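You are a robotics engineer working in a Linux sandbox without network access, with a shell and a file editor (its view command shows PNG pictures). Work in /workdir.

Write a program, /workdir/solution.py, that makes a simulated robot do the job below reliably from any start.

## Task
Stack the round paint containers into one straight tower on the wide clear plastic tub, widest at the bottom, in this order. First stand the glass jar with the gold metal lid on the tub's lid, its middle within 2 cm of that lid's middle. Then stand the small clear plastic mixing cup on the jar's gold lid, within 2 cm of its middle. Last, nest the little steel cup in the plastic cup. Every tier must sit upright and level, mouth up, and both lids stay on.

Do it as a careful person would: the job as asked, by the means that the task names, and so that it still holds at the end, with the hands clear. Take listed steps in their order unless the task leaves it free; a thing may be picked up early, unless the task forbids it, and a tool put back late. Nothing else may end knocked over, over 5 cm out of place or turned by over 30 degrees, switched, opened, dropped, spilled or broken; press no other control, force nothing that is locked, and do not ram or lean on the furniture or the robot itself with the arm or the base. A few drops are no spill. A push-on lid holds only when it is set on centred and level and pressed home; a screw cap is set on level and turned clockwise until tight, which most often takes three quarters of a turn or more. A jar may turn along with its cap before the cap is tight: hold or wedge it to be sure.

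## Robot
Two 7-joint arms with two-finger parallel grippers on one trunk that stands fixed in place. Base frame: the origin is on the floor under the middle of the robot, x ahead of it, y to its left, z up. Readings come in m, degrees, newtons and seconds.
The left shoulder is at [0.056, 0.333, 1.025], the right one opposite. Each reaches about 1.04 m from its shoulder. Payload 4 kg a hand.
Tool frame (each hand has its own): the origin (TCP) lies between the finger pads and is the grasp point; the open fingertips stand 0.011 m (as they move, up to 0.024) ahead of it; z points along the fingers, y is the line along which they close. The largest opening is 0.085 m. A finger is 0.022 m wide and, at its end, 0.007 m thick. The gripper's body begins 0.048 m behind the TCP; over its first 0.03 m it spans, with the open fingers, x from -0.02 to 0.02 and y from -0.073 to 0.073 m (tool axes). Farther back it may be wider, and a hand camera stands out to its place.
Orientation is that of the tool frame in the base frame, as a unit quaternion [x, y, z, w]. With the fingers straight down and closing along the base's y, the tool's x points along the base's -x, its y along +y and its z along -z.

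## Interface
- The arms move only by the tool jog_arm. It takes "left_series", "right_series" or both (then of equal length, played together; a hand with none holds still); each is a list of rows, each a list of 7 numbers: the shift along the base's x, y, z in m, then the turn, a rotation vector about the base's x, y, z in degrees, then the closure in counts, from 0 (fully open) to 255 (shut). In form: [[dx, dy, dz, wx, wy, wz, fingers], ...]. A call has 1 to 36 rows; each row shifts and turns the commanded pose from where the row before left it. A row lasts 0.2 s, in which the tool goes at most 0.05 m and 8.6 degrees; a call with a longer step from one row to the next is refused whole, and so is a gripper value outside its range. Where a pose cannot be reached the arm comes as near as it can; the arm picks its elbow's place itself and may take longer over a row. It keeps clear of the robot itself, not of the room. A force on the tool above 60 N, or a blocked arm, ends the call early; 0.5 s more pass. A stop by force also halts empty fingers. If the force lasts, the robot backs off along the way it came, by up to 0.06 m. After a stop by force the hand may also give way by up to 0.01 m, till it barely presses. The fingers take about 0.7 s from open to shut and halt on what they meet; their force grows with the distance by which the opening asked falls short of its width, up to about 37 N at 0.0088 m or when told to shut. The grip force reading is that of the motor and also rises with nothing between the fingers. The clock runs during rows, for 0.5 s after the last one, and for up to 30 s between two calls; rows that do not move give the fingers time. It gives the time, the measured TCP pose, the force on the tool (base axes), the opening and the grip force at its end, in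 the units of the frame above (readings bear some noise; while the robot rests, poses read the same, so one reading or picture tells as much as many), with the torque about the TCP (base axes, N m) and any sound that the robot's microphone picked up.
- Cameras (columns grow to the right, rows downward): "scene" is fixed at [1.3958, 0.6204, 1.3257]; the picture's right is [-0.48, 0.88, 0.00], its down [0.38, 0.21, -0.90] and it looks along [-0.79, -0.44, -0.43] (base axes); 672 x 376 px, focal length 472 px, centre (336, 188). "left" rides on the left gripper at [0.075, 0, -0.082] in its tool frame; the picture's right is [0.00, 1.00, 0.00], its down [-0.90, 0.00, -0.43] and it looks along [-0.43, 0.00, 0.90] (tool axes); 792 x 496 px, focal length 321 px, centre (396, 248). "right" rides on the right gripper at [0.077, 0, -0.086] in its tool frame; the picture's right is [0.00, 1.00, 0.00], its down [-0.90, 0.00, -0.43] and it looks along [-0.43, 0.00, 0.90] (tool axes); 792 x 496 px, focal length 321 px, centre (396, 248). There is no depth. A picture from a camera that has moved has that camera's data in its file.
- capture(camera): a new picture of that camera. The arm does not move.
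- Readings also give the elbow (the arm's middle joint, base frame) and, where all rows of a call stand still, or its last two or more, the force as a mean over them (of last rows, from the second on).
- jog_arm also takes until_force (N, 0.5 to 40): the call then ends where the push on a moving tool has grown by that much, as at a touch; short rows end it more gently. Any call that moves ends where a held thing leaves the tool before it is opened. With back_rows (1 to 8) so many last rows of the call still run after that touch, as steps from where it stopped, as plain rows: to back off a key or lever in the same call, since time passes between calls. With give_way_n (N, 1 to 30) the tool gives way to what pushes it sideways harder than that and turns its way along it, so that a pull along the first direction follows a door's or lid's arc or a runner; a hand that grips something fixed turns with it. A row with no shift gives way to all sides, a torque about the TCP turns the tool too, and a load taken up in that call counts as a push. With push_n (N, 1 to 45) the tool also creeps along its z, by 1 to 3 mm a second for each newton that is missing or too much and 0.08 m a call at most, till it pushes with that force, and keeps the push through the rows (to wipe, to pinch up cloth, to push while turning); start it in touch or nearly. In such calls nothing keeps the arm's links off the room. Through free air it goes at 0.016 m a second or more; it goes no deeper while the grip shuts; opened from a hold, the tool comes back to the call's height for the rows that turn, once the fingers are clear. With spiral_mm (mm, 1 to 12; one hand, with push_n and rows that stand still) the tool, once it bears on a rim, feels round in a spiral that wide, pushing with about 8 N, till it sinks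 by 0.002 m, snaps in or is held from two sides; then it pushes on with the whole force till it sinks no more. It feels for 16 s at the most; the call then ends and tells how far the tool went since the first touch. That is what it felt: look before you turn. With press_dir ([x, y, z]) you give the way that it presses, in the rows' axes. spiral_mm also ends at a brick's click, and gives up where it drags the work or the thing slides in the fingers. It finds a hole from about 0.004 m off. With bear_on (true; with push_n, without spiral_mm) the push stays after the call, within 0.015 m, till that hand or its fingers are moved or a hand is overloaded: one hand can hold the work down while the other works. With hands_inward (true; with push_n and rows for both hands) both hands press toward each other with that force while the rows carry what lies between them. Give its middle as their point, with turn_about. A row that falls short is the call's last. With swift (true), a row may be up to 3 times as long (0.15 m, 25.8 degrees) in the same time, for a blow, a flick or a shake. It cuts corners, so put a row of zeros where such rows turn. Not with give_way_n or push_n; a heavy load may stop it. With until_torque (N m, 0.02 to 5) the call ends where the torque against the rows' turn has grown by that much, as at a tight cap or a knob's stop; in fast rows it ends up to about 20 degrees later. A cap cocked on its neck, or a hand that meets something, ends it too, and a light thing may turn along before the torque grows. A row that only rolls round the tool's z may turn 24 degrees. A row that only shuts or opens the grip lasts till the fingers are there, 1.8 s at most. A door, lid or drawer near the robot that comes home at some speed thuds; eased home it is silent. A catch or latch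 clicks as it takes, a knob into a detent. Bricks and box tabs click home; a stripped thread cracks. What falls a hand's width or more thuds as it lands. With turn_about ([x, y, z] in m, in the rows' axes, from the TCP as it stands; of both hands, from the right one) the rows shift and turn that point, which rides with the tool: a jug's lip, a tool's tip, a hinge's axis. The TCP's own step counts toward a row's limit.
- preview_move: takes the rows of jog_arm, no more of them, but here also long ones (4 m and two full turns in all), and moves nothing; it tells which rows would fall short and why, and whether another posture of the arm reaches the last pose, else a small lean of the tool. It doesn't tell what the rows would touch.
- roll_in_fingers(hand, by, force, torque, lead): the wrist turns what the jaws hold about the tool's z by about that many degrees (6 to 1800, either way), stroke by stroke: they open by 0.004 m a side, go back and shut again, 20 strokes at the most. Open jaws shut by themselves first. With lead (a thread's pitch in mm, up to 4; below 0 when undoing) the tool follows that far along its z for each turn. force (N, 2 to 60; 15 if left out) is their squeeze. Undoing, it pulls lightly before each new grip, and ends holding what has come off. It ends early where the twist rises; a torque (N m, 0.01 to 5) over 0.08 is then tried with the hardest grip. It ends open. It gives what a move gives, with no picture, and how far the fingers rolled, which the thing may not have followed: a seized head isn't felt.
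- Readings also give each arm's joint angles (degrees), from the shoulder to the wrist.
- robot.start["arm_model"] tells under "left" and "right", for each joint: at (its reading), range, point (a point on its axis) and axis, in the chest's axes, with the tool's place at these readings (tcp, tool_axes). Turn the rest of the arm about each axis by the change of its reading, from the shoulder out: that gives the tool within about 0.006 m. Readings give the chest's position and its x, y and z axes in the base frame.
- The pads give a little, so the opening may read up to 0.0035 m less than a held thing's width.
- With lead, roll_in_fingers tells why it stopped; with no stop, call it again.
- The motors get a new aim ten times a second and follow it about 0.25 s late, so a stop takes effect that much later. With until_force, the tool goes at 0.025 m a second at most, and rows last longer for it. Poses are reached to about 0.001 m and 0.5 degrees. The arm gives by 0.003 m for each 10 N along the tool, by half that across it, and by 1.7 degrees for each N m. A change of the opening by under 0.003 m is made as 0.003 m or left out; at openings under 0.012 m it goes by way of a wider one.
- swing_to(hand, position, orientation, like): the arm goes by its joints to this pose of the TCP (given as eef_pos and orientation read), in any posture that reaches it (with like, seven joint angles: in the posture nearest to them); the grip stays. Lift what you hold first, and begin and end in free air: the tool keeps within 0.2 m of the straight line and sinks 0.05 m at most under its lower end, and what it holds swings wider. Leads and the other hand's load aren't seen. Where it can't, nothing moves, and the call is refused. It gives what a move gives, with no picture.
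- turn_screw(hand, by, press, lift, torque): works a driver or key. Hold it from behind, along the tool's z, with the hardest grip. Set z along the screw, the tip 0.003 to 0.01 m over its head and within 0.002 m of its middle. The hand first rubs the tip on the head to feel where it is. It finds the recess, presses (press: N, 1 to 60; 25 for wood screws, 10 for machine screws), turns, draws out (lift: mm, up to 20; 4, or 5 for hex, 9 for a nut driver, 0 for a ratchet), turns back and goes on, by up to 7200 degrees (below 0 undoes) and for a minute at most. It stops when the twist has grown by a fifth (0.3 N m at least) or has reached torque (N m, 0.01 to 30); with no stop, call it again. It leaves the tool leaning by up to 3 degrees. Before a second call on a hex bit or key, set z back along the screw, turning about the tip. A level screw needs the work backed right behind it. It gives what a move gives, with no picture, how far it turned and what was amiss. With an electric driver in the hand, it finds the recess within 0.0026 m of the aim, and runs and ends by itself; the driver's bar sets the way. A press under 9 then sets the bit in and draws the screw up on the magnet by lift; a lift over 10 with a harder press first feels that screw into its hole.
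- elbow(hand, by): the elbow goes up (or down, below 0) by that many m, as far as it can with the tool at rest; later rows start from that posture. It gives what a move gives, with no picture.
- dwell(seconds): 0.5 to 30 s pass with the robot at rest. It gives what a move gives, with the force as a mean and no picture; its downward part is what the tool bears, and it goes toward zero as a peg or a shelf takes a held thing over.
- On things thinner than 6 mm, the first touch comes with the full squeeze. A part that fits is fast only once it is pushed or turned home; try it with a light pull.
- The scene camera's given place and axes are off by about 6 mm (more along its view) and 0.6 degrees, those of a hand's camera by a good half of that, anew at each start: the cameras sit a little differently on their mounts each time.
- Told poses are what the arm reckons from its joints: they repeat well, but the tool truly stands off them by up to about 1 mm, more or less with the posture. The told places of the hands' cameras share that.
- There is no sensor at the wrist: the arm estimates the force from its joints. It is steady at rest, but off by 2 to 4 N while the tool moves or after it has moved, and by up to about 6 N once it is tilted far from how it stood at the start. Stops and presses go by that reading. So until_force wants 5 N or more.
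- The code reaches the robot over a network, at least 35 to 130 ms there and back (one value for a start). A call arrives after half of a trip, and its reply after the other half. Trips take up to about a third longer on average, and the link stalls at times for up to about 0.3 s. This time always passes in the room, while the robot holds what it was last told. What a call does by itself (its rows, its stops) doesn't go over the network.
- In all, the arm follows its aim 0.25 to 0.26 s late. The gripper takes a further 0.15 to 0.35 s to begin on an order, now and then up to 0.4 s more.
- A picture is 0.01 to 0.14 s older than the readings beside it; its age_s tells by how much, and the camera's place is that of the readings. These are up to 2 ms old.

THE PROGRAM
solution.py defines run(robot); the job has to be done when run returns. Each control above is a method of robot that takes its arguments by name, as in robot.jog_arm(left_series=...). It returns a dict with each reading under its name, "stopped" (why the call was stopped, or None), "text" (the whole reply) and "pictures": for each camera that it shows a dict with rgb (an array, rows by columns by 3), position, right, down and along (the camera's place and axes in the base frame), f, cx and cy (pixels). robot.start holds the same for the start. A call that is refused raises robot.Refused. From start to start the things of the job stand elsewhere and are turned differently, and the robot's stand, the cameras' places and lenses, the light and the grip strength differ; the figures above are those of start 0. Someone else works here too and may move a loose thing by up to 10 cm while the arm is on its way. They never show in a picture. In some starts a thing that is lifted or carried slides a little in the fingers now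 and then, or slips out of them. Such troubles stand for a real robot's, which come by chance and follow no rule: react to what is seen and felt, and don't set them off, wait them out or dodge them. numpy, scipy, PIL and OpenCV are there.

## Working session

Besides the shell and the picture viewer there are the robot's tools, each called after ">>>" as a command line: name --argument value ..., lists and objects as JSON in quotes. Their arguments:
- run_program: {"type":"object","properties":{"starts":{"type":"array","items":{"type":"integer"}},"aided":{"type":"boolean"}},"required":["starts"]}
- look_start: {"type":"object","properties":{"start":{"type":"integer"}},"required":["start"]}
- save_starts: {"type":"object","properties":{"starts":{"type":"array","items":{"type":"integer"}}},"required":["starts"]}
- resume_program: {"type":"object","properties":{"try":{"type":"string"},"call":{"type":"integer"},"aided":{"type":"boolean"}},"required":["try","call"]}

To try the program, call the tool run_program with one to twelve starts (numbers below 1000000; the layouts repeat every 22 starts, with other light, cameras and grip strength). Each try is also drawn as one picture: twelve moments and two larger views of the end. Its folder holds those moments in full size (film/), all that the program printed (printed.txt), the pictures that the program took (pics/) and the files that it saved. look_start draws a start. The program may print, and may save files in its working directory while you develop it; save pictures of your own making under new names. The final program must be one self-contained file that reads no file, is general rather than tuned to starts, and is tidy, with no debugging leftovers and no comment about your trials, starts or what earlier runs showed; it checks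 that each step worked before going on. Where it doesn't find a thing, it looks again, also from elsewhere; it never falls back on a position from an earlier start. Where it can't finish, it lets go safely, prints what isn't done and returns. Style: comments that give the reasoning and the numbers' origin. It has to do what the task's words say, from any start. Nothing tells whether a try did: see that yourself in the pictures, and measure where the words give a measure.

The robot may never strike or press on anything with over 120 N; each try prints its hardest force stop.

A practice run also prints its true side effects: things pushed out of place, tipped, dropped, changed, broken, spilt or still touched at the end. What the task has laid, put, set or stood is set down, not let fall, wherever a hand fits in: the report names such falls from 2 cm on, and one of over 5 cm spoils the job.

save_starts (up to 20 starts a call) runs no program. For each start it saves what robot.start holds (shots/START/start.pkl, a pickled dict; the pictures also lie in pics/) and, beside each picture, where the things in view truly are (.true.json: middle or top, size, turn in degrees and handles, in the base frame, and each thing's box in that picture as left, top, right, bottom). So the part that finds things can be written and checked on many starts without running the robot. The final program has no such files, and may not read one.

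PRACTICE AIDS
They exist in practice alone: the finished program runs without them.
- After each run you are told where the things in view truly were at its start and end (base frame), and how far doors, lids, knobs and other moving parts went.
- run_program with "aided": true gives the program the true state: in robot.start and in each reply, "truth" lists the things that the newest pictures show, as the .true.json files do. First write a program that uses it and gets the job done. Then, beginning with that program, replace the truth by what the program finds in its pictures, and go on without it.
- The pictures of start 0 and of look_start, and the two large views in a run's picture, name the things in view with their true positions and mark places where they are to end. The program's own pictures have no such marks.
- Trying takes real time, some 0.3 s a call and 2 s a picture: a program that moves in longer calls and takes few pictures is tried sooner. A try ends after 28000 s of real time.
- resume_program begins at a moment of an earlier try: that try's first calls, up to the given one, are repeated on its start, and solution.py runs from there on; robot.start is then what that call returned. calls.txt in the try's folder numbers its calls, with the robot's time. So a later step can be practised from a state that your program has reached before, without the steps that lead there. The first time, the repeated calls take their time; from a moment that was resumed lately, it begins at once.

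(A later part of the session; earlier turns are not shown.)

>>> run_program --starts '[0,1,2,3,4,5,6,7,8,9,10]' --aided true

```text
start 0: the program ran to its end; ended at 14 s after 13 calls; force stops 0; side effects: none; picture: runs/004_start0/film.png
truly, at the start (base frame, m): waste paint jar middle [0.616, 0.068, 0.85], turned -111.0 degrees; rinsing tub's lid middle [0.764, 0.06, 0.887], turned -65.0 degrees; plastic mixing cup middle [0.606, 0.447, 0.821], turned 132.0 degrees; waste jar's lid middle [0.616, 0.068, 0.897], turned -111.0 degrees; small steel mixing cup middle [1.001, 0.207, 0.81], turned 122.0 degrees
truly, at the end (base frame, m): waste paint jar middle [0.616, 0.068, 0.85], turned -111.0 degrees; rinsing tub's lid middle [0.764, 0.06, 0.887], turned -65.0 degrees; plastic mixing cup middle [0.606, 0.447, 0.821], turned 132.0 degrees; waste jar's lid middle [0.616, 0.068, 0.897], turned -111.0 degrees; small steel mixing cup middle [1.001, 0.207, 0.81], turned 122.0 degrees; rinsing tub middle [0.764, 0.06, 0.843], turned -65.0 degrees; china pot of red paint middle [0.89, 0.01, 0.815], turned -90.0 degrees; sponge middle [0.9, -0.34, 0.816]; white test panel middle [0.91, 0.31, 0.802], turned -84.0 degrees; airbrush stand middle [0.99, -0.17, 0.867], turned -90.0 degrees; clean stirring stick middle [0.975, -0.03, 0.801], turned -94.0 degrees; clean stirring stick middle [0.991, -0.032, 0.801], turned -91.0 degrees; clean stirring stick middle [1.007, -0.034, 0.801], turned -88.0 degrees; clean stirring stick middle [1.023, -0.036, 0.801], turned -85.0 degrees
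5.5 None [0.4393, 0.2003, 1.1001] [0.4394, -0.2006, 1.1006] [2.0, -6.3, -24.6, 109.6, 14.5, 49.8, -33.7] [127.9, 21.4, 125.4, 111.1, -18.4, 52.3, 2.3]
8.0 None [0.5605, 0.3, 1.0793] [0.5604, -0.3003, 1.0795] [2.8, 12.4, -21.3, 97.7, 40.8, 57.1, -76.5] [78.7, 33.0, 92.6, 100.0, -21.3, 49.6, -21.1]
11.5 None [0.6404, 0.1999, 1.0808] [0.6398, -0.2003, 1.0795] [-42.0, 28.2, -62.9, 97.0, 13.3, 27.2, 17.6] [18.2, 16.2, 23.2, 99.5, -54.9, 39.8, 73.1]
13.9 None [0.7395, 0.1699, 1.0696] [0.7404, -0.1702, 1.0702] [6.9, 32.9, -19.7, 69.3, 30.1, 49.0, -34.7] [46.4, 38.8, 56.9, 71.0, -36.3, 51.4, 7.8]

start 1: the program ran to its end; ended at 16 s after 13 calls; force stops 0; side effects: none; picture: runs/004_start1/film.png
truly, at the start (base frame, m): waste paint jar middle [0.652, -0.165, 0.85], turned -90.0 degrees; rinsing tub's lid middle [0.632, 0.093, 0.887], turned 1.0 degrees; plastic mixing cup middle [0.822, 0.07, 0.821], turned 9.0 degrees; waste jar's lid middle [0.652, -0.165, 0.897], turned -90.0 degrees; small steel mixing cup middle [0.828, -0.028, 0.81], turned 178.0 degrees; rinsing tub middle [0.632, 0.093, 0.843], turned 1.0 degrees
truly, at the end (base frame, m): waste paint jar middle [0.652, -0.165, 0.85], turned -90.0 degrees; rinsing tub's lid middle [0.632, 0.093, 0.887], turned 1.0 degrees; plastic mixing cup middle [0.822, 0.07, 0.821], turned 9.0 degrees; waste jar's lid middle [0.652, -0.165, 0.897], turned -90.0 degrees; small steel mixing cup middle [0.828, -0.028, 0.81], turned 178.0 degrees; rinsing tub middle [0.632, 0.093, 0.843], turned 1.0 degrees; china pot of red paint middle [0.79, -0.09, 0.815], turned -90.0 degrees; white test panel middle [0.81, 0.21, 0.802], turned -84.0 degrees; clean stirring stick middle [0.875,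 -0.13, 0.801], turned -94.0 degrees; clean stirring stick middle [0.891, -0.132, 0.801], turned -91.0 degrees; airbrush stand middle [0.89, -0.27, 0.867], turned -90.0 degrees; clean stirring stick middle [0.907, -0.134, 0.801], turned -88.0 degrees; clean stirring stick middle [0.923, -0.136, 0.801], turned -85.0 degrees; sponge middle [0.8, -0.44, 0.816]; air hose middle [1.076, -0.015, 0.827]
truly, parts that move: outlet pressure needle turns from -135 (shut) to 135 (open) degrees: -63 at the start, -63 to -63 on the way, -63 at the end
6.1 None [0.4396, 0.1998, 1.0998] [0.4395, -0.1999, 1.0994] [68.6, -8.6, 33.3, 110.7, 26.6, 53.9, -46.1] [93.8, -13.6, 51.8, 111.2, 35.4, 58.0, -54.4]
8.7 None [0.5607, 0.2999, 1.0799] [0.5602, -0.3008, 1.0798] [54.9, 12.9, 43.0, 99.3, 23.1, 49.6, -61.2] [70.9, 18.4, 67.2, 99.4, 9.2, 47.4, -48.5]
12.5 None [0.6395, 0.1999, 1.0804] [0.6407, -0.1993, 1.0803] [-15.0, 17.1, -20.3, 98.2, -34.0, 30.7, 56.9] [-2.1, 16.1, -3.4, 98.5, -43.2, 33.9, 63.7]
15.1 None [0.7403, 0.1699, 1.0699] [0.7392, -0.1701, 1.0695] [33.2, 32.8, 28.5, 70.1, -10.2, 46.2, -8.5] [39.9, 34.3, 40.8, 71.7, -20.8, 46.1, -1.5]

start 2: the program ran to its end; ended at 7 s after 13 calls; force stops 0; side effects: none; picture: runs/004_start2/film.png
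truly, at the start (base frame, m): waste paint jar middle [0.81, -0.359, 0.85], turned 100.0 degrees; rinsing tub's lid middle [0.701, -0.002, 0.887], turned -18.0 degrees; plastic mixing cup middle [0.578, -0.097, 0.821], turned 61.0 degrees; waste jar's lid middle [0.81, -0.359, 0.897], turned 100.0 degrees; small steel mixing cup middle [0.627, 0.111, 0.81], turned -9.0 degrees
truly, at the end (base frame, m): waste paint jar middle [0.81, -0.359, 0.85], turned 100.0 degrees; rinsing tub's lid middle [0.701, -0.002, 0.887], turned -18.0 degrees; plastic mixing cup middle [0.578, -0.097, 0.821], turned 61.0 degrees; waste jar's lid middle [0.81, -0.359, 0.897], turned 100.0 degrees; small steel mixing cup middle [0.627, 0.111, 0.81], turned -9.0 degrees; rinsing tub middle [0.701, -0.002, 0.843], turned -18.0 degrees
3.5 None [0.376, 0.0746, 1.1694] [0.265, -0.6108, 1.1948] [54.7, 11.4, 21.1, 71.6, -4.3, 95.6, 32.1] [2.8, 35.8, 116.8, 75.2, -36.1, 117.2, -175.7]
4.5 None [0.3858, 0.0872, 1.1653] [0.2661, -0.6101, 1.1939] [54.6, 9.7, 21.9, 74.5, -2.9, 92.2, 28.1] [3.0, 36.0, 116.9, 75.4, -36.1, 117.1, -175.7]
5.5 None [0.4029, 0.094, 1.1594] [0.2675, -0.6071, 1.1928] [52.8, 9.0, 22.8, 76.8, -3.8, 88.1, 29.1] [3.1, 36.5, 117.7, 75.9, -36.8, 117.7, -175.6]
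6.6 None [0.4231, 0.0994, 1.1541] [0.2684, -0.6052, 1.1904] [51.5, 9.5, 23.6, 77.4, -3.9, 85.2, 27.6] [4.1, 36.7, 118.6, 77.0, -36.9, 117.0, -175.5]

start 3: the program ran to its end; ended at 14 s after 13 calls; force stops 0; side effects: none; picture: runs/004_start3/film.png
truly, at the start (base frame, m): waste paint jar middle [0.81, -0.239, 0.85], turned -25.0 degrees; rinsing tub's lid middle [0.719, -0.002, 0.887], turned 81.0 degrees; plastic mixing cup middle [0.596, 0.101, 0.821], turned -33.0 degrees; waste jar's lid middle [0.81, -0.239, 0.897], turned -25.0 degrees; small steel mixing cup middle [0.676, -0.102, 0.81], turned 87.0 degrees
truly, at the end (base frame, m): waste paint jar middle [0.81, -0.239, 0.85], turned -25.0 degrees; rinsing tub's lid middle [0.719, -0.002, 0.887], turned 81.0 degrees; plastic mixing cup middle [0.596, 0.101, 0.821], turned -33.0 degrees; waste jar's lid middle [0.81, -0.239, 0.897], turned -25.0 degrees; small steel mixing cup middle [0.676, -0.102, 0.81], turned 87.0 degrees; rinsing tub middle [0.719, -0.002, 0.843], turned 81.0 degrees; china pot of red paint middle [0.84, -0.09, 0.815], turned -90.0 degrees; white test panel middle [0.86, 0.21, 0.802], turned -84.0 degrees; clean stirring stick middle [0.925, -0.13, 0.801], turned -94.0 degrees; clean stirring stick middle [0.941, -0.132, 0.801], turned -91.0 degrees; airbrush stand middle [0.94, -0.27, 0.867], turned -90.0 degrees; clean stirring stick middle [0.957, -0.134, 0.801], turned -88.0 degrees; clean stirring stick middle [0.973, -0.136, 0.801], turned -85.0 degrees; sponge middle [0.85, -0.44, 0.816]
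5.8 None [0.44, 0.1998, 1.1003] [0.4406, -0.2001, 1.0996] [77.5, -9.5, 40.3, 110.7, 29.2, 55.2, -48.5] [86.3, -11.5, 47.0, 111.1, 32.2, 56.1, -51.1]
8.1 None [0.5601, 0.3001, 1.0797] [0.5594, -0.3004, 1.0798] [63.1, 14.3, 54.3, 99.9, 18.0, 47.8, -56.5] [67.7, 16.1, 61.3, 99.9, 13.9, 47.4, -52.6]
11.7 None [0.6405, 0.2003, 1.0802] [0.6396, -0.1993, 1.0802] [-9.7, 16.6, -13.5, 98.2, -37.2, 31.8, 59.2] [-6.0, 16.1, -8.5, 98.7, -40.8, 32.6, 61.9]
14.2 None [0.74, 0.1698, 1.0697] [0.7401, -0.1703, 1.0692] [35.7, 33.2, 33.0, 70.8, -14.1, 45.9, -5.6] [37.3, 33.8, 36.3, 70.9, -17.2, 46.4, -3.9]

start 4: the program ran to its end; ended at 6 s after 13 calls; force stops 0; side effects: none; picture: runs/004_start4/film.png
truly, at the start (base frame, m): waste paint jar middle [0.72, -0.179, 0.85], turned -31.0 degrees; rinsing tub's lid middle [0.624, 0.088, 0.887], turned -43.0 degrees; plastic mixing cup middle [0.724, 0.225, 0.821], turned -152.0 degrees; waste jar's lid middle [0.72, -0.179, 0.897], turned -31.0 degrees; small steel mixing cup middle [0.94, 0.118, 0.81], turned 138.0 degrees; rinsing tub middle [0.624, 0.088, 0.843], turned -43.0 degrees
truly, at the end (base frame, m): waste paint jar middle [0.72, -0.179, 0.85], turned -31.0 degrees; rinsing tub's lid middle [0.624, 0.088, 0.887], turned -43.0 degrees; plastic mixing cup middle [0.724, 0.225, 0.821], turned -152.0 degrees; waste jar's lid middle [0.72, -0.179, 0.897], turned -31.0 degrees; small steel mixing cup middle [0.94, 0.118, 0.81], turned 138.0 degrees; rinsing tub middle [0.624, 0.088, 0.843], turned -43.0 degrees
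3.3 None [0.4087, 0.2133, 1.1679] [0.3287, -0.5511, 1.1908] [31.8, 6.0, 16.7, 78.0, -2.8, 94.6, 68.9] [16.6, 36.7, 117.4, 76.0, -36.9, 117.5, -175.5]
4.2 None [0.4161, 0.2172, 1.1637] [0.3289, -0.55, 1.1896] [31.7, 5.2, 17.1, 79.8, -2.5, 91.5, 63.8] [17.4, 36.9, 118.3, 76.7, -37.1, 117.0, -175.7]
5.2 None [0.4334, 0.216, 1.1566] [0.3295, -0.5493, 1.1885] [29.9, 5.7, 18.1, 80.8, -5.2, 87.8, 63.4] [17.5, 37.1, 118.4, 77.0, -37.1, 116.9, -175.7]
6.2 None [0.4542, 0.2131, 1.1508] [0.3306, -0.5474, 1.1869] [29.3, 6.9, 18.8, 80.9, -6.7, 84.5, 60.1] [17.1, 37.8, 119.2, 77.4, -38.0, 117.6, -175.4]

start 5: the program ran to its end; ended at 15 s after 13 calls; force stops 0; side effects: none; picture: runs/004_start5/film.png
truly, at the start (base frame, m): waste paint jar middle [0.465, -0.314, 0.85], turned 143.0 degrees; rinsing tub's lid middle [0.523, -0.048, 0.887], turned -97.0 degrees; plastic mixing cup middle [0.574, 0.071, 0.821], turned 156.0 degrees; waste jar's lid middle [0.465, -0.314, 0.897], turned 143.0 degrees; small steel mixing cup middle [0.847, 0.177, 0.81], turned -31.0 degrees; rinsing tub middle [0.523, -0.048, 0.843], turned -97.0 degrees
truly, at the end (base frame, m): waste paint jar middle [0.465, -0.314, 0.85], turned 143.0 degrees; rinsing tub's lid middle [0.523, -0.048, 0.887], turned -97.0 degrees; plastic mixing cup middle [0.574, 0.071, 0.821], turned 156.0 degrees; waste jar's lid middle [0.465, -0.314, 0.897], turned 143.0 degrees; small steel mixing cup middle [0.847, 0.177, 0.81], turned -31.0 degrees; china pot of red paint middle [0.74, -0.14, 0.815], turned -90.0 degrees; white test panel middle [0.76, 0.16, 0.802], turned -84.0 degrees; clean stirring stick middle [0.825, -0.18, 0.801], turned -94.0 degrees; clean stirring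 stick middle [0.841, -0.182, 0.801], turned -91.0 degrees; clean stirring stick middle [0.857, -0.184, 0.801], turned -88.0 degrees; clean stirring stick middle [0.873, -0.186, 0.801], turned -85.0 degrees; airbrush stand middle [0.84, -0.32, 0.867], turned -90.0 degrees; rinsing tub middle [0.523, -0.048, 0.843], turned -97.0 degrees; air hose middle [1.026, -0.065, 0.827]; sponge middle [0.75, -0.49, 0.816]; stained paint brush middle [0.988, 0.387, 0.803], turned -142.0 degrees
truly, parts that move: outlet pressure needle turns from -135 (shut) to 135 (open) degrees: -63 at the start, -63 to -63 on the way, -63 at the end
6.0 None [0.44, 0.2004, 1.0999] [0.4399, -0.2004, 1.1003] [80.8, -10.6, 42.8, 111.1, 30.5, 55.2, -49.6] [93.4, -13.6, 51.4, 111.2, 35.5, 57.9, -54.6]
8.3 None [0.5601, 0.3, 1.0803] [0.5602, -0.2995, 1.0797] [64.9, 15.3, 57.2, 99.4, 15.9, 48.3, -54.6] [70.0, 17.6, 65.7, 99.5, 9.8, 47.4, -49.0]
11.9 None [0.6404, 0.1996, 1.08] [0.64, -0.2013, 1.0797] [-8.1, 16.6, -11.1, 98.1, -39.2, 32.9, 60.7] [-2.0, 15.8, -3.1, 99.0, -44.0, 33.4, 64.5]
14.3 None [0.7402, 0.1697, 1.0694] [0.7403, -0.17, 1.0702] [37.0, 33.7, 35.4, 70.9, -16.1, 46.1, -4.5] [39.5, 34.7, 40.8, 70.6, -21.2, 47.4, -1.3]

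start 6: the program ran to its end; ended at 14 s after 13 calls; force stops 0; side effects: none; picture: runs/004_start6/film.png
truly, at the start (base frame, m): waste paint jar middle [0.746, -0.108, 0.85], turned -158.0 degrees; rinsing tub's lid middle [0.735, 0.033, 0.887], turned -59.0 degrees; plastic mixing cup middle [0.716, 0.279, 0.821], turned -76.0 degrees; waste jar's lid middle [0.746, -0.108, 0.897], turned -158.0 degrees; small steel mixing cup middle [0.79, 0.184, 0.81], turned -79.0 degrees; rinsing tub middle [0.735, 0.033, 0.843], turned -59.0 degrees
truly, at the end (base frame, m): waste paint jar middle [0.746, -0.108, 0.85], turned -158.0 degrees; rinsing tub's lid middle [0.735, 0.033, 0.887], turned -59.0 degrees; plastic mixing cup middle [0.716, 0.279, 0.821], turned -76.0 degrees; waste jar's lid middle [0.746, -0.108, 0.897], turned -158.0 degrees; small steel mixing cup middle [0.79, 0.184, 0.81], turned -79.0 degrees; rinsing tub middle [0.735, 0.033, 0.843], turned -59.0 degrees; china pot of red paint middle [0.84, -0.09, 0.815], turned -90.0 degrees; white test panel middle [0.86, 0.21, 0.802], turned -84.0 degrees; clean stirring stick middle [0.925, -0.13, 0.801], turned -94.0 degrees; clean stirring stick middle [0.941, -0.132, 0.801], turned -91.0 degrees; airbrush stand middle [0.94, -0.27, 0.867], turned -90.0 degrees; clean stirring stick middle [0.957, -0.134, 0.801], turned -88.0 degrees; clean stirring stick middle [0.973, -0.136, 0.801], turned -85.0 degrees; sponge middle [0.85, -0.44, 0.816]
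5.9 None [0.4398, 0.1996, 1.1002] [0.4409, -0.2002, 1.0999] [94.9, -13.6, 52.3, 111.1, 36.0, 58.4, -54.9] [127.0, 21.9, 125.1, 111.3, -19.6, 52.1, 3.5]
8.2 None [0.5599, 0.3001, 1.0797] [0.5603, -0.3006, 1.0796] [71.5, 18.3, 68.0, 99.8, 8.7, 47.0, -48.2] [78.6, 33.8, 93.6, 99.9, -22.7, 50.2, -20.1]
11.8 None [0.6398, 0.2001, 1.0799] [0.6397, -0.2005, 1.0799] [-1.4, 15.9, -2.4, 98.8, -44.1, 34.0, 64.7] [19.4, 16.2, 24.3, 99.6, -54.9, 39.6, 73.0]
14.2 None [0.7403, 0.17, 1.0701] [0.7395, -0.1697, 1.0695] [39.3, 34.6, 40.9, 70.8, -22.1, 47.3, -0.2] [46.8, 38.8, 57.4, 71.7, -37.2, 50.8, 9.1]

start 7: the program ran to its end; ended at 15 s after 13 calls; force stops 0; side effects: none; picture: runs/004_start7/film.png
truly, at the start (base frame, m): waste paint jar middle [0.679, -0.239, 0.85], turned -37.0 degrees; rinsing tub's lid middle [0.708, 0.177, 0.887], turned 148.0 degrees; plastic mixing cup middle [0.776, 0.489, 0.821], turned 142.0 degrees; waste jar's lid middle [0.679, -0.239, 0.897], turned -37.0 degrees; small steel mixing cup middle [0.711, 0.328, 0.81], turned -131.0 degrees; rinsing tub middle [0.708, 0.177, 0.843], turned 148.0 degrees
truly, at the end (base frame, m): waste paint jar middle [0.679, -0.239, 0.85], turned -37.0 degrees; rinsing tub's lid middle [0.708, 0.177, 0.887], turned 148.0 degrees; plastic mixing cup middle [0.776, 0.489, 0.821], turned 142.0 degrees; waste jar's lid middle [0.679, -0.239, 0.897], turned -37.0 degrees; small steel mixing cup middle [0.711, 0.328, 0.81], turned -131.0 degrees; rinsing tub middle [0.708, 0.177, 0.843], turned 148.0 degrees; china pot of red paint middle [0.89, 0.01, 0.815], turned -90.0 degrees; sponge middle [0.9, -0.34, 0.816]; white test panel middle [0.91, 0.31, 0.802], turned -84.0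 degrees; airbrush stand middle [0.99, -0.17, 0.867], turned -90.0 degrees; clean stirring stick middle [0.975, -0.03, 0.801], turned -94.0 degrees; clean stirring stick middle [0.991, -0.032, 0.801], turned -91.0 degrees; clean stirring stick middle [1.007, -0.034, 0.801], turned -88.0 degrees; clean stirring stick middle [1.023, -0.036, 0.801], turned -85.0 degrees
5.5 None [0.4403, 0.2008, 1.0998] [0.4396, -0.2004, 1.0991] [63.0, -7.9, 28.9, 110.6, 25.1, 53.3, -44.8] [127.6, 21.5, 125.2, 111.3, -18.9, 52.2, 3.0]
8.1 None [0.5605, 0.2993, 1.0801] [0.5607, -0.2999, 1.0801] [50.5, 12.2, 37.2, 99.2, 25.2, 50.2, -63.0] [78.8, 33.4, 93.2, 100.0, -21.9, 49.7, -20.6]
11.8 None [0.6393, 0.2001, 1.08] [0.64, -0.1996, 1.0799] [-17.8, 17.6, -24.0, 98.0, -31.3, 30.3, 54.6] [19.1, 16.2, 23.9, 99.3, -54.4, 39.7, 72.1]
14.3 None [0.74, 0.1702, 1.0696] [0.7402, -0.1706, 1.0698] [32.5, 32.1, 26.6, 71.3, -8.1, 44.5, -9.9] [46.7, 38.9, 57.3, 71.3, -36.5, 51.1, 8.0]

start 8: the program ran to its end; ended at 6 s after 13 calls; force stops 0; side effects: none; picture: runs/004_start8/film.png
truly, at the start (base frame, m): waste paint jar middle [0.47, -0.061, 0.85], turned -7.0 degrees; rinsing tub's lid middle [0.515, 0.047, 0.887], turned -87.0 degrees; plastic mixing cup middle [0.662, 0.276, 0.821], turned -84.0 degrees; waste jar's lid middle [0.47, -0.061, 0.897], turned -7.0 degrees; small steel mixing cup middle [0.845, 0.19, 0.81], turned 15.0 degrees; rinsing tub middle [0.515, 0.047, 0.843], turned -87.0 degrees
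truly, at the end (base frame, m): waste paint jar middle [0.47, -0.061, 0.85], turned -7.0 degrees; rinsing tub's lid middle [0.515, 0.047, 0.887], turned -87.0 degrees; plastic mixing cup middle [0.662, 0.276, 0.821], turned -84.0 degrees; waste jar's lid middle [0.47, -0.061, 0.897], turned -7.0 degrees; small steel mixing cup middle [0.845, 0.19, 0.81], turned 15.0 degrees; rinsing tub middle [0.515, 0.047, 0.843], turned -87.0 degrees
2.4 None [0.3612, 0.2854, 1.157] [0.3765, -0.0524, 1.1344] [-117.2, -43.9, -52.9, 86.3, -38.7, 117.4, -175.7] [64.5, 14.4, 32.9, 75.4, -8.6, 91.0, 86.9]
3.6 None [0.3616, 0.2867, 1.1562] [0.3846, -0.0636, 1.1324] [-117.2, -43.9, -52.6, 86.8, -39.0, 117.1, -175.8] [64.6, 12.3, 33.9, 78.5, -8.0, 87.5, 82.3]
4.8 None [0.3625, 0.2863, 1.155] [0.4018, -0.0716, 1.129] [-117.2, -44.1, -52.7, 86.9, -39.2, 117.0, -175.8] [62.2, 11.8, 35.0, 80.1, -9.9, 84.4, 81.0]
6.0 None [0.3633, 0.2862, 1.1535] [0.4189, -0.0769, 1.1262] [-117.7, -44.7, -52.0, 87.4, -39.9, 117.3, -175.4] [60.7, 12.1, 36.1, 80.6, -11.2, 82.3, 78.7]

start 9: the program ran to its end; ended at 8 s after 13 calls; force stops 0; side effects: none; picture: runs/004_start9/film.png
truly, at the start (base frame, m): waste paint jar middle [0.767, -0.247, 0.85], turned 118.0 degrees; rinsing tub's lid middle [0.639, 0.033, 0.887], turned 92.0 degrees; plastic mixing cup middle [0.526, 0.348, 0.821], turned 124.0 degrees; waste jar's lid middle [0.767, -0.247, 0.897], turned 118.0 degrees; small steel mixing cup middle [0.565, 0.135, 0.81], turned -93.0 degrees
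truly, at the end (base frame, m): waste paint jar middle [0.767, -0.247, 0.85], turned 118.0 degrees; rinsing tub's lid middle [0.639, 0.033, 0.887], turned 92.0 degrees; plastic mixing cup middle [0.526, 0.348, 0.821], turned 124.0 degrees; waste jar's lid middle [0.767, -0.247, 0.897], turned 118.0 degrees; small steel mixing cup middle [0.565, 0.135, 0.81], turned -93.0 degrees; rinsing tub middle [0.639, 0.033, 0.843], turned 92.0 degrees
4.4 None [0.4002, 0.2308, 1.1697] [0.3332, -0.5441, 1.1074] [13.1, 4.0, -2.6, 79.7, -0.5, 93.8, 50.9] [12.9, 52.7, 127.2, 91.8, -45.6, 117.5, -175.2]
5.5 None [0.4086, 0.2347, 1.1643] [0.3333, -0.5442, 1.1065] [12.7, 3.3, -2.0, 81.6, -0.5, 90.6, 46.4] [12.9, 52.9, 127.3, 92.0, -45.7, 117.5, -175.5]
6.6 None [0.4277, 0.2321, 1.1578] [0.3334, -0.5421, 1.1057] [11.4, 3.7, -1.1, 82.6, -2.7, 86.4, 46.5] [13.2, 52.8, 127.5, 92.5, -45.9, 117.5, -175.4]
7.6 None [0.4498, 0.2271, 1.1515] [0.3335, -0.5421, 1.1057] [11.6, 5.3, -0.9, 82.4, -2.9, 83.0, 42.7] [13.2, 52.8, 127.5, 92.5, -45.9, 117.5, -175.4]

start 10: the program ran to its end; ended at 7 s after 13 calls; force stops 0; side effects: none; picture: runs/004_start10/film.png
truly, at the start (base frame, m): waste paint jar middle [0.703, -0.39, 0.85], turned -160.0 degrees; rinsing tub's lid middle [0.714, -0.006, 0.887], turned -21.0 degrees; plastic mixing cup middle [0.769, 0.289, 0.821], turned 176.0 degrees; waste jar's lid middle [0.703, -0.39, 0.897], turned -160.0 degrees; small steel mixing cup middle [0.942, -0.25, 0.81], turned -171.0 degrees; rinsing tub middle [0.714, -0.006, 0.843], turned -21.0 degrees
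truly, at the end (base frame, m): waste paint jar middle [0.703, -0.39, 0.85], turned -160.0 degrees; rinsing tub's lid middle [0.714, -0.006, 0.887], turned -21.0 degrees; plastic mixing cup middle [0.769, 0.289, 0.821], turned 176.0 degrees; waste jar's lid middle [0.703, -0.39, 0.897], turned -160.0 degrees; small steel mixing cup middle [0.942, -0.25, 0.81], turned -171.0 degrees; rinsing tub middle [0.714, -0.006, 0.843], turned -21.0 degrees
4.3 None [0.446, 0.1165, 1.0976] [0.2902, -0.5905, 1.1948] [64.0, 19.6, 51.7, 79.6, -16.0, 85.8, 53.6] [7.9, 36.0, 117.1, 75.3, -36.3, 117.4, -175.6]
5.1 None [0.4517, 0.1267, 1.0962] [0.2907, -0.5896, 1.1936] [64.8, 18.3, 53.1, 81.8, -15.3, 82.9, 49.8] [8.4, 36.1, 117.7, 76.0, -36.6, 117.1, -175.9]
6.0 None [0.4658, 0.1325, 1.0955] [0.2924, -0.5871, 1.1917] [63.3, 17.5, 53.4, 83.2, -16.9, 79.8, 49.9] [8.6, 36.9, 118.6, 76.5, -37.2, 117.4, -175.4]
6.8 None [0.4825, 0.1347, 1.0936] [0.2937, -0.5856, 1.1902] [61.9, 18.5, 53.8, 82.8, -18.2, 77.9, 48.2] [9.0, 37.1, 118.7, 76.8, -37.3, 117.3, -175.5]
```

```bash
cd /workdir; cat > dev/aided1.py <<'E'
import json
from collections import namedtuple
import numpy as np
from scipy.spatial.transform import Rotation as Rot

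UP = np.array([0.0, 0.0, 1.0])
TABLE = 0.80
Kind = namedtuple("Kind", "name radius height")
TUB = Kind("rinsing tub's lid", 0.048, 0.088)
JAR = Kind("waste jar's lid", 0.036, 0.103)
CUP = Kind("plastic mixing cup", 0.022, 0.042)
STEEL = Kind("small steel mixing cup", 0.018, 0.021)
SIDE = {"left": 1, "right": -1}
LOG = open('log.txt','w')
def log(*a):
    print(*[np.round(x,4).tolist() if isinstance(x,np.ndarray) else x for x in a],file=LOG,flush=True)

def frame(yaw, tilt):
    yaw, tilt = np.radians([yaw, tilt])
    out = np.array([np.cos(yaw), np.sin(yaw), 0.0])
    z = np.sin(tilt) * out - np.cos(tilt) * UP
    x = np.cos(tilt) * out + np.sin(tilt) * UP
    return np.column_stack([x, np.cross(z, x), z])

def counts(opening):
    return int(np.clip(round(255 * (1 - opening / 0.085)), 0, 255))

class Arm:
    def __init__(s, robot, name):
        s.robot, s.name = robot, name
        s.shoulder = np.array([0.056, 0.333 * SIDE[name], 1.025])
        s.grip = 0
        s.read(robot.start)
    def read(s, r):
        s.r = r
        s.pos = np.array(r[s.name + "_eef_pos"])
        s.rot = Rot.from_quat(r[s.name + "_orientation"]).as_matrix()
        s.opening = r[s.name + "_opening"]
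        s.force = np.array(r[s.name + "_ft_force"])
        log(r['clock'],s.name,s.pos,'open',s.opening,'gf',r[s.name+'_grip_force'],'F',s.force,r[s.name+'_joint angles'],r['stopped'])
    def jog(s, rows, **kw):
        s.read(s.robot.jog_arm(**{s.name + "_series": rows}, **kw))
    def go(s, pos, rot=None, step=0.035, **kw):
        rot = s.rot if rot is None else rot
        d = pos - s.pos
        w = Rot.from_matrix(rot @ s.rot.T).as_rotvec(degrees=True)
        n = int(max(np.linalg.norm(d) / step, np.linalg.norm(w) / 6)) + 1
        n = min(n,34)
        s.jog([[*(d / n), *(w / n), s.grip]] * n + ([] if kw else [[0]*6+[s.grip]]), **kw)
        log('   err mm',(s.pos-pos)*1000, Rot.from_matrix(rot @ s.rot.T).as_rotvec(degrees=True))
    def fingers(s, opening):
        s.grip = counts(opening)
        s.jog([[0] * 6 + [s.grip]]*2)
    def swing(s, pos, rot):
        s.read(s.robot.swing_to(hand=s.name, position=list(pos), orientation=list(Rot.from_matrix(rot).as_quat()), like=[15, 0, 0, 105, 0, 50, -10]))

def hand_spheres(opening):
    S = []
    for y in (1, -1):
        S += [(0, y * (opening / 2 + 0.005), 0.01, 0.014), (0, y * 0.055, -0.04, 0.024), (0, y * 0.05, -0.08, 0.026)]
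    S += [(-0.04, 0, -0.098, 0.028), (0.078, 0, -0.095, 0.025), (0, 0, -0.11, 0.045)]
    S += [(0, 0, -z, 0.05) for z in (0.16, 0.21, 0.26, 0.31)]
    return np.array(S)

def clearance(arm, pos, rot, opening, obstacles):
    S = hand_spheres(opening)
    C = pos + S[:, :3] @ rot.T
    w = pos - 0.31 * rot[:, 2]
    d = w - arm.shoulder; L = np.linalg.norm(d); d /= L
    a = (0.421**2 - 0.314**2 + L * L) / (2 * L)
    up = UP - d * d[2]; up /= np.linalg.norm(up)
    e = arm.shoulder + a * d + np.sqrt(max(0.421**2 - a * a, 0)) * up
    C = np.vstack([C, w + np.linspace(0.15, 1, 6)[:, None] * (e - w)])
    R = np.r_[S[:, 3], [0.055] * 6]
    best = 1.0
    for x, y, r, top in obstacles:
        h = np.maximum(np.hypot(C[:, 0] - x, C[:, 1] - y) - r, 0)
        v = np.maximum(C[:, 2] - top, 0)
        best = min(best, (np.hypot(h, v) - R).min())
    return best

def stretch(arm, pos, rot):
    return np.linalg.norm(pos - 0.31 * rot[:, 2] - arm.shoulder)

def grip_point(kind, tilt):
    """rim centre in tool frame"""
    t = np.radians(tilt)
    up = np.array([np.sin(t), 0, -np.cos(t)])
    if kind is JAR:
        return 0.024 * up
    if kind is CUP:
        return np.array([0,0,0.008])+0.004*up
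    mx = min(0.011, (0.007 - 0.0045 * np.cos(t)) / max(np.sin(t), 0.1))
    return np.array([mx - 0.011, 0, 0.0237 - 0.0045])

OPEN = {JAR: 0.085, CUP: 0.07, STEEL: 0.065}
def best_yaw(arm, kind, rim, tilt, obstacles):
    az = np.degrees(np.arctan2(*(rim - arm.shoulder)[1::-1]))
    best = (np.inf, 0)
    for dy in range(-60, 61, 10):
        R = frame(az + dy, tilt)
        p = rim - R @ grip_point(kind, tilt)
        s = [stretch(arm, p + h * UP, R) for h in (0, 0.07)]
        if max(s) > 0.722 or min(s) < 0.30: continue
        c = clearance(arm, p, R, OPEN[kind], obstacles)
        cost = (dy / 40) ** 2 + (max(0, 0.05 - c) / 0.012) ** 2 + (max(0, max(s) - 0.66) / 0.04) ** 2
        best = min(best, (cost, az + dy))
    return best

def plan(arms, kind, rim, goal, obstacles):
    best = (np.inf,)
    for arm in arms:
        for tilt in range(15, 66, 5):
            c1, y1 = best_yaw(arm, kind, rim, tilt, obstacles)
            c2, y2 = best_yaw(arm, kind, goal, tilt, [o for o in obstacles if np.hypot(*(goal[:2]-o[:2]))>0.03])
            c = c1 + c2 + ((tilt - 30) / 15) ** 2
            if c < best[0]: best = (c, arm, tilt, y1, y2)
    return best

def within(arm,p,R):
    p=p.copy()
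    b=arm.shoulder-p;b[2]=0;b/=np.linalg.norm(b)
    while stretch(arm,p,R)>0.715: p+=0.005*b
    return p

def run(robot):
    arms = [Arm(robot, n) for n in SIDE]
    T = {}
    shots=[]
    def upd(r):
        for t in r.get('truth') or []: T[t['name']] = t
    def look(arm,tag):
        r = robot.capture(camera=arm.name); upd(r)
        shots.append(dict(tag=tag,cam=arm.name,pos=arm.pos.tolist(),rot=arm.rot.tolist(),opening=arm.opening,truth=r.get('truth'),cpos=list(r['pictures'][arm.name]['position'])))
        json.dump(shots,open('shots.json','w'))
        log('look',tag,[(t['name'][:9],t['centre'],t['tilt']) for t in r.get('truth') or [] if t['name'] in [k.name for k in (TUB,JAR,CUP,STEEL)]])
    def rim(k):
        t = T[k.name]; return np.array([*t['centre'][:2], t['foot_top_z'][1]])
    upd(robot.start)
    for a in sorted(arms,key=lambda a:-abs(a.pos[1])):
        a.swing(np.array([0.42, 0.33 * SIDE[a.name], 1.13]), frame(0, 25))
    for a in arms:
        s=SIDE[a.name]
        for x,y,z,yaw,tilt in [(0.44,0.20,1.10,0,30),(0.64,0.15,1.08,-35,45),(0.76,0.2,1.07,0,38),(0.56,0.30,1.08,35,35)]:
            a.go(np.array([x,s*y,z]),frame(s*yaw,tilt)); look(a,'survey')
        a.go(np.array([0.40,s*0.42,1.15]),frame(0,25))
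    for kind, base in ((JAR, TUB), (CUP, JAR), (STEEL, CUP)):
        obs = [np.array([*rim(k)[:2], k.radius, rim(k)[2]]) for k in (TUB, JAR, CUP, STEEL) if k is not kind]
        obs += [np.array([*t['centre'][:2],max(t['size'][:2])/2,t['foot_top_z'][1]]) for n,t in T.items() if n in('china pot of red paint','airbrush stand')]
        rise = kind.height if kind is not STEEL else 0.008
        goal = rim(base) + rise * UP
        c, a, tilt, y1, y2 = plan(arms, kind, rim(kind), goal, obs)
        log('PLAN', kind.name, c, a.name, tilt, y1, y2)
        R1, R2, g = frame(y1, tilt), frame(y2, tilt), grip_point(kind, tilt)
        a.grip=counts(OPEN[kind])
        p = rim(kind) - R1 @ g
        high = 1.12
        a.go(within(a,np.array([*p[:2], high]),R1), R1); look(a,'high '+kind.name)
        a.go(p + 0.07 * UP, R1); look(a,'near '+kind.name)
        p = rim(kind) - R1 @ g
        a.go(p + 0.035 * UP, R1); look(a,'close '+kind.name)
        a.go(p, R1, step=0.01); a.go(p,R1); look(a,'at '+kind.name)
        a.fingers({JAR:0.06,CUP:0.036,STEEL:0.028}[kind]); look(a,'shut '+kind.name)
        a.go(p + 0.06 * UP, R1, step=0.015); look(a,'lift '+kind.name)
        g2 = a.rot.T @ (rim(kind) - a.pos); log('held',g,g2)
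        q = goal - R2 @ g2
        zc = q[2] + 0.05
        a.go(within(a,np.array([*p[:2], zc]),R1), R1)
        back = np.array([-np.cos(np.radians(y2)),-np.sin(np.radians(y2)),0])
        a.go(q+0.05*UP+0.075*back, R2); look(a,'before '+kind.name)
        q = rim(base) + rise * UP - R2 @ g2
        a.go(q+0.03*UP, R2); look(a,'over '+kind.name)
        a.go(q+0.004*UP, R2,step=0.01);a.go(q+0.004*UP, R2,step=0.01)
        if kind is STEEL: a.go(q, R2, step=0.001)
        elif kind is CUP: a.go(q, R2, step=0.001)
        else: a.go(q-0.004*UP, R2, step=0.001, until_force=5)
        look(a,'down '+kind.name); upd(robot.capture(camera='scene'))
        a.fingers(OPEN[kind]); look(a,'open '+kind.name)
        a.go(a.pos+0.06*UP, R2, step=0.015); look(a,'after '+kind.name)
        a.go(a.pos+0.08*back+max(0,1.13-a.pos[2])*UP); look(a,'back '+kind.name)
        a.go(np.array([0.40,SIDE[a.name]*0.42,1.15]),frame(0,25))
    upd(robot.capture(camera='scene'))
    for k in (TUB,JAR,CUP,STEEL): log(T[k.name])
E
cp dev/aided1.py solution.py
```

```text
(no output)
```

>>> run_program --starts '[2]' --aided true

```text
start 2: the program ran to its end; ended at 131 s after 111 calls; force stops 0; side effects: none; picture: runs/005_start2/film.png
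truly, at the start (base frame, m): waste paint jar middle [0.81, -0.359, 0.85], turned 100.0 degrees; rinsing tub's lid middle [0.701, -0.002, 0.887], turned -18.0 degrees; plastic mixing cup middle [0.578, -0.097, 0.821], turned 61.0 degrees; waste jar's lid middle [0.81, -0.359, 0.897], turned 100.0 degrees; small steel mixing cup middle [0.627, 0.111, 0.81], turned -9.0 degrees
truly, at the end (base frame, m): waste paint jar middle [0.701, -0.003, 0.938], turned 118.0 degrees; rinsing tub's lid middle [0.701, -0.002, 0.887], turned -18.0 degrees; plastic mixing cup middle [0.702, -0.003, 1.012], turned 67.0 degrees; waste jar's lid middle [0.701, -0.003, 0.985], turned 118.0 degrees; small steel mixing cup middle [0.628, 0.11, 0.81], turned -13.0 degrees
```

```bash
cd /workdir; ls runs/005_start2 | head; sed -n '/PLAN/,$p' runs/005_start2/log.txt | cut -c1-170 | sed -e 's/\[[-0-9., ]*\] None$//' | grep -v "^look" | awk 'NR<25 || NR>60'
```

```text
calls.txt
film
film.png
log.txt
pics
printed.txt
shots.json
solution.py
PLAN waste jar's lid 0.0625 right 30 8.025065989118026 27.165910242293887
39.9 right [0.8114, -0.3588, 1.1194] open 0.0852 gf 0.1 F [-2.3, 0.7, 0.1] 
   err mm [1.4, 0.2, -0.6] [-0.1568, -0.1555, -0.2105]
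41.9 right [0.8089, -0.3589, 0.9488] open 0.0852 gf 0.2 F [-1.5, 1.7, -2.4] 
   err mm [-1.1, 0.1, -0.2] [0.1708, 0.2301, 0.2375]
43.0 right [0.8097, -0.3595, 0.9144] open 0.0852 gf 0.0 F [-0.8, 0.6, -2.8] 
   err mm [-0.3, -0.5, 0.4] [-0.1821, 0.2052, -0.2121]
44.7 right [0.8113, -0.359, 0.8794] open 0.0852 gf 0.1 F [-1.9, 0.4, -1.1] 
   err mm [1.3, 0.0, 0.4] [0.0935, -0.2491, 0.2074]
45.7 right [0.8095, -0.3584, 0.8791] open 0.0852 gf 0.1 F [-0.3, 1.3, -0.7] 
   err mm [-0.5, 0.6, 0.1] [-0.1821, 0.2052, -0.2121]
47.2 right [0.8095, -0.3586, 0.8794] open 0.072 gf 23.1 F [-0.6, 1.1, -0.3] 
48.9 right [0.8103, -0.3592, 0.9393] open 0.072 gf 22.7 F [-2.0, 1.3, -1.7] 
   err mm [0.3, -0.2, 0.3] [0.3065, -0.1231, 0.2686]
held [0.012, 0.0, -0.0208] [0.0123, 0.001, -0.0203]
50.4 right [0.8097, -0.3598, 1.0165] open 0.072 gf 23.4 F [-1.4, 0.4, -2.7] 
   err mm [-0.3, -0.8, -0.8032] [-0.076, -0.1499, -0.0706]
53.5 right [0.6336, -0.034, 1.0178] open 0.072 gf 22.9 F [-1.1, 0.6, -1.2] 
   err mm [0.2465, 1.5843, 0.4968] [0.0236, 0.1646, 0.1263]
55.1 right [0.7002, -0.0021, 0.9967] open 0.072 gf 22.9 F [-1.2, 0.6, -1.6] 
   err mm [0.1199, -0.7584, -0.6032] [0.0236, 0.1646, 0.1263]
56.6 right [0.7007, -0.0012, 0.9716] open 0.072 gf 22.4 F [-2.0, 1.9, -2.4] 
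   err mm [0.6199, 0.1416, 0.2968] [-0.302, -0.0279, 0.1405]
57.6 right [0.6996, -0.0007, 0.9714] open 0.072 gf 22.4 F [-2.0, 0.8, -2.4] 
   err mm [-0.2569, 0.2881, 0.5083] [-0.1656, 0.0052, -0.0086]
93.3 right [0.6969, -0.0043, 1.038] open 0.0708 gf 0.1 F [-2.6, 1.8, -0.9] 
95.2 right [0.6968, -0.0047, 1.0982] open 0.0708 gf 0.1 F [-1.2, 0.7, -1.1] 
   err mm [-0.1, -0.4, 0.2] [-0.1656, 0.0052, -0.0086]
96.7 right [0.6261, -0.0413, 1.1303] open 0.0708 gf 0.1 F [-2.7, 1.0, -1.0] 
   err mm [0.5199, -0.1619, 0.3] [-0.1334, 0.0817, -0.0218]
100.2 right [0.3991, -0.4202, 1.1495] open 0.0708 gf 0.0 F [-1.4, 1.4, -2.6] 
   err mm [-0.9, -0.2, -0.5] [0.3107, -0.1784, 0.1862]
PLAN small steel mixing cup 0.1111111111111111 left 35 -21.24566306465719 -27.480016554567573
103.4 left [0.6203, 0.1135, 1.1192] open 0.0652 gf 0.1 F [-0.8, -2.3, -0.8] 
   err mm [-0.4231, 0.0596, -0.8] [0.0998, 0.0441, -0.0633]
105.5 left [0.6208, 0.1146, 0.91] open 0.0652 gf 0.1 F [-1.2, -2.7, -0.4] 
   err mm [0.0769, 1.1596, 0.2768] [0.1337, 0.0378, -0.1708]
106.8 left [0.6211, 0.1124, 0.8747] open 0.0652 gf 0.0 F [-0.4, -3.0, -0.6] 
   err mm [0.3769, -1.0404, -0.0232] [-0.2375, -0.2263, 0.4592]
108.6 left [0.621, 0.1141, 0.8404] open 0.0652 gf 0.0 F [-1.3, -2.5, -0.2] 
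   err mm [0.2769, 0.6596, 0.6768] [0.0464, 0.1654, -0.211]
109.6 left [0.6201, 0.1135, 0.8396] open 0.0652 gf 0.1 F [-0.2, -1.2, 0.9] 
   err mm [-0.6231, 0.0596, -0.1232] [0.1538, 0.1452, -0.1771]
111.8 left [0.6204, 0.1135, 0.8407] open 0.0352 gf 22.5 F [-0.7, -2.1, 2.9] 
112.8 left [0.6203, 0.1132, 0.8682] open 0.0264 gf 0.0 F [-0.6, -2.4, -1.5] [22.1, 33.9, 2.0, 109.2, -38.9, 2.5, 38.7] stopped in row 3 (left hand): the held thing left t
   err mm [-0.4231, -0.2404, -31.5232] [0.2679, -0.2448, -0.003]
held [-0.0052, 0.0, 0.0192] [-0.0201, -0.0001, 0.0435]
115.3 left [0.6211, 0.1131, 1.1384] open 0.0284 gf 0.0 F [0.4, -1.9, -1.1] 
   err mm [0.3769, -0.3404, 0.2189] [0.1071, -0.1035, -0.1844]
116.7 left [0.6277, 0.0349, 1.1372] open 0.0284 gf 0.0 F [-0.9, -2.0, -1.1] 
   err mm [-0.2309, -0.5281, -0.9811] [-0.1996, 0.0526, 0.121]
118.2 left [0.6954, 0.0014, 1.1178] open 0.0284 gf 0.1 F [-0.9, -2.5, -0.9] 
   err mm [0.9312, 0.5798, -0.3811] [0.0722, 0.0986, 0.0736]
119.7 left [0.6936, 0.0003, 1.0934] open 0.0284 gf 0.0 F [-1.1, -2.5, -0.6] 
   err mm [-0.8688, -0.5202, 1.2189] [0.0722, 0.0986, 0.0736]
120.7 left [0.6947, 0.0014, 1.0921] open 0.0284 gf 0.2 F [-1.0, -2.5, -1.0] 
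   err mm [0.2312, 0.5798, -0.0811] [0.0722, 0.0986, 0.0736]
122.3 left [0.694, 0.001, 1.088] open 0.0284 gf 0.0 F [-1.3, -2.7, 0.1] 
   err mm [-0.4688, 0.1798, -0.1811] [0.0722, 0.0986, 0.0736]
124.1 left [0.6941, 0.001, 1.0881] open 0.0652 gf 0.1 F [-0.8, -2.3, -1.2] 
126.1 left [0.6945, 0.0012, 1.1477] open 0.0652 gf 0.0 F [-0.3, -2.2, -1.0] 
   err mm [0.4, 0.2, -0.4] [0.3639, -0.2332, 0.0582]
127.6 left [0.6229, 0.0382, 1.1482] open 0.0652 gf 0.0 F [-0.1, -2.6, -0.5] 
   err mm [-0.6263, 0.0849, 0.5] [0.0345, 0.1396, 0.0173]
131.1 left [0.4009, 0.4199, 1.1493] open 0.0652 gf 0.1 F [1.2, -2.7, -1.1] 
   err mm [0.9, -0.1, -0.7] [-0.1989, 0.1819, -0.1615]
{'name': "rinsing tub's lid", 'centre': [0.701, -0.002, 0.887], 'size': [0.096, 0.096, 0.003], 'yaw': -18.0, 'tilt': 0, 'foot_top_z': [0.885, 0.888]}
{'name': "waste jar's lid", 'centre': [0.701, -0.003, 0.985], 'size': [0.07, 0.069, 0.012], 'yaw': 118.0, 'tilt': 0, 'foot_top_z': [0.979, 0.991]}
{'name': 'plastic mixing cup', 'centre': [0.702, -0.003, 1.012], 'size': [0.044, 0.042, 0.042], 'yaw': 67.0, 'tilt': 0, 'foot_top_z': [0.991, 1.033]}
{'name': 'small steel mixing cup', 'centre': [0.628, 0.11, 0.81], 'size': [0.037, 0.035, 0.021], 'yaw': -13.0, 'tilt': 0, 'foot_top_z': [0.8, 0.821]}
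```

View /workdir/runs/005_start2/film.png

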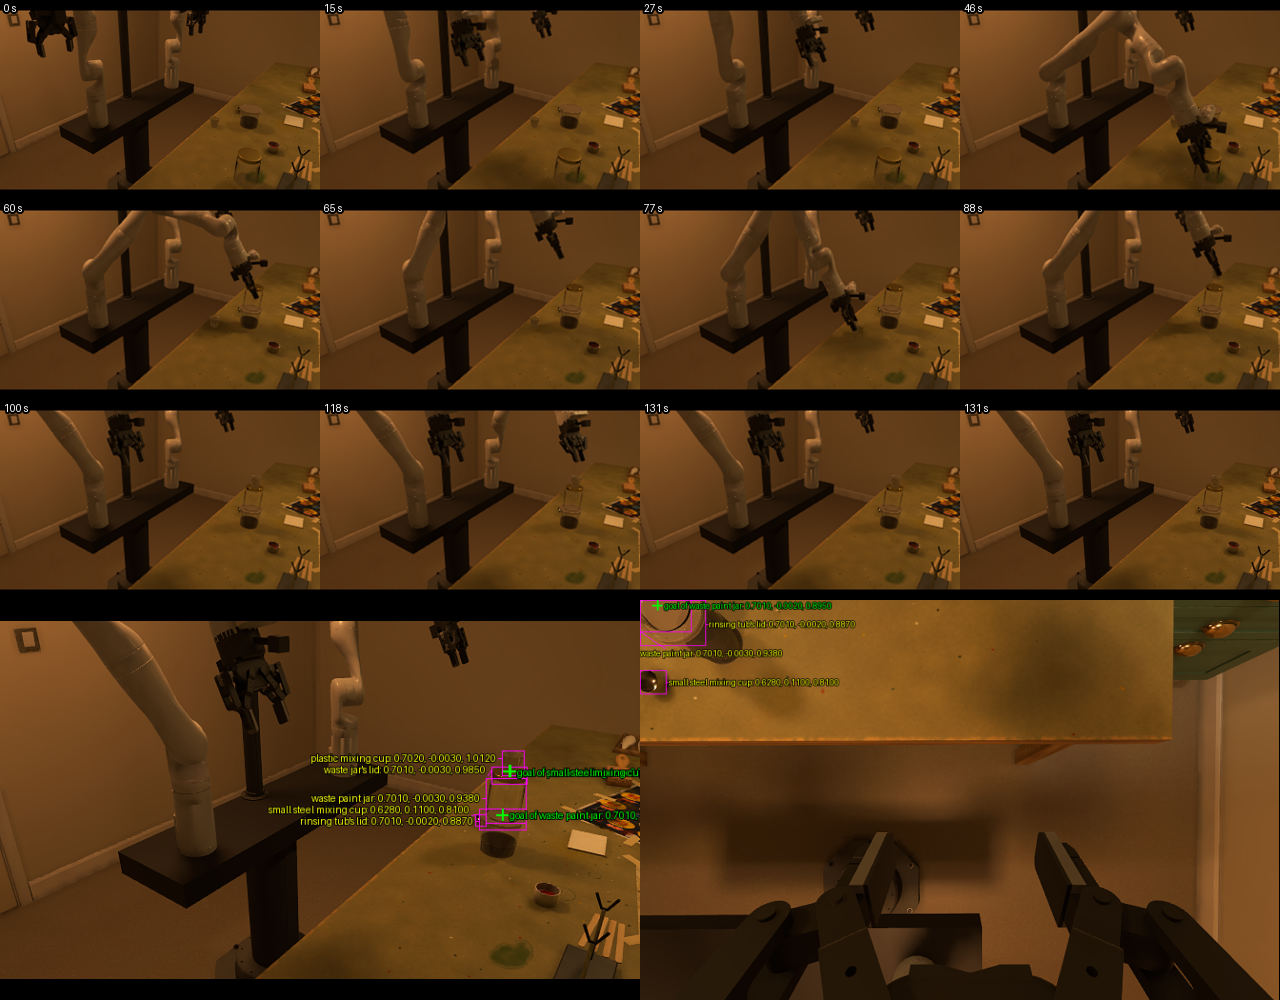

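```bash
cd /workdir; cat > dev/mont.py <<'E'
import sys,json,glob,cv2,numpy as np
def load(run):
    shots=json.load(open(f'{run}/shots.json'))
    files=[f for f in sorted(glob.glob(f'{run}/pics/*.png')) if 'scene' not in f and '/000_' not in f]
    assert len(files)==len(shots),(len(files),len(shots))
    for s,f in zip(shots,files):
        s['file']=f; s['pic']={k:(np.array(v) if isinstance(v,list) else v) for k,v in json.load(open(f[:-4]+'.json')).items()}
    return shots
if __name__=='__main__':
    S=[s for s in load(sys.argv[1]) if any(s['tag'].startswith(t) for t in sys.argv[2].split(','))and (len(sys.argv)<4 or any(k in s['tag'] for k in sys.argv[3].split(',')))]
    ims=[]
    for s in S:
        im=cv2.imread(s['file'])[60:,146:646].copy(); im=(255*(im/255.)**0.75).astype('uint8'); cv2.putText(im,s['tag'],(5,15),0,0.5,(255,255,255)); ims.append(im)
    while len(ims)%4: ims.append(ims[0]*0)
    cv2.imwrite('/tmp/m.png',np.vstack([np.hstack(ims[i:i+4]) for i in range(0,len(ims),4)]))
E
python3 dev/mont.py runs/005_start2 near,shut,before,after; grep -n "held\|gf [1-9]" runs/005_start2/log.txt | cut -c1-100 | sed -n '9,30p'; grep "held thing" runs/005_start2/log.txt
```

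```text
66:60.2 right [0.7002, -0.002, 0.9679] open 0.072 gf 23.2 F [-1.6, -0.6, -2.1] [48.8, 44.7, 43.8, 71
94:80.5 right [0.5965, -0.145, 0.8457] open 0.0408 gf 12.1 F [-1.1, 1.1, 2.0] [30.0, 34.8, 18.7, 112
96:82.3 right [0.597, -0.1463, 0.9044] open 0.0408 gf 12.1 F [-2.5, -0.5, -1.1] [39.5, 29.8, 32.4, 1
99:held [0.002, 0.0, 0.0045] [0.0014, 0.0005, 0.0059]
100:84.4 right [0.5959, -0.1462, 1.0876] open 0.0408 gf 11.9 F [-1.0, 2.0, -1.4] [55.8, 19.1, 53.9, 
102:86.0 right [0.6302, -0.0378, 1.0865] open 0.0408 gf 12.1 F [-1.2, 0.1, -0.4] [56.7, 29.6, 50.6, 
105:87.5 right [0.6978, -0.0046, 1.0676] open 0.0408 gf 12.3 F [-2.5, 0.1, 0.0] [47.8, 40.6, 46.6, 5
108:89.0 right [0.6969, -0.0044, 1.0417] open 0.0408 gf 12.0 F [-1.9, 1.9, -0.1] [49.5, 41.2, 47.3, 
110:90.1 right [0.697, -0.0044, 1.0407] open 0.0408 gf 12.2 F [-2.9, 1.0, -1.0] [48.9, 41.5, 47.0, 6
112:91.7 right [0.6968, -0.0042, 1.0379] open 0.0408 gf 11.7 F [-2.6, 1.8, -0.9] [49.1, 41.3, 46.8, 
140:111.8 left [0.6204, 0.1135, 0.8407] open 0.0352 gf 22.5 F [-0.7, -2.1, 2.9] [18.3, 37.5, -3.8, 1
142:112.8 left [0.6203, 0.1132, 0.8682] open 0.0264 gf 0.0 F [-0.6, -2.4, -1.5] [22.1, 33.9, 2.0, 10
145:held [-0.0052, 0.0, 0.0192] [-0.0201, -0.0001, 0.0435]
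112.8 left [0.6203, 0.1132, 0.8682] open 0.0264 gf 0.0 F [-0.6, -2.4, -1.5] [22.1, 33.9, 2.0, 109.2, -38.9, 2.5, 38.7] stopped in row 3 (left hand): the held thing left the tool; the commanded pose is now the measured one
```

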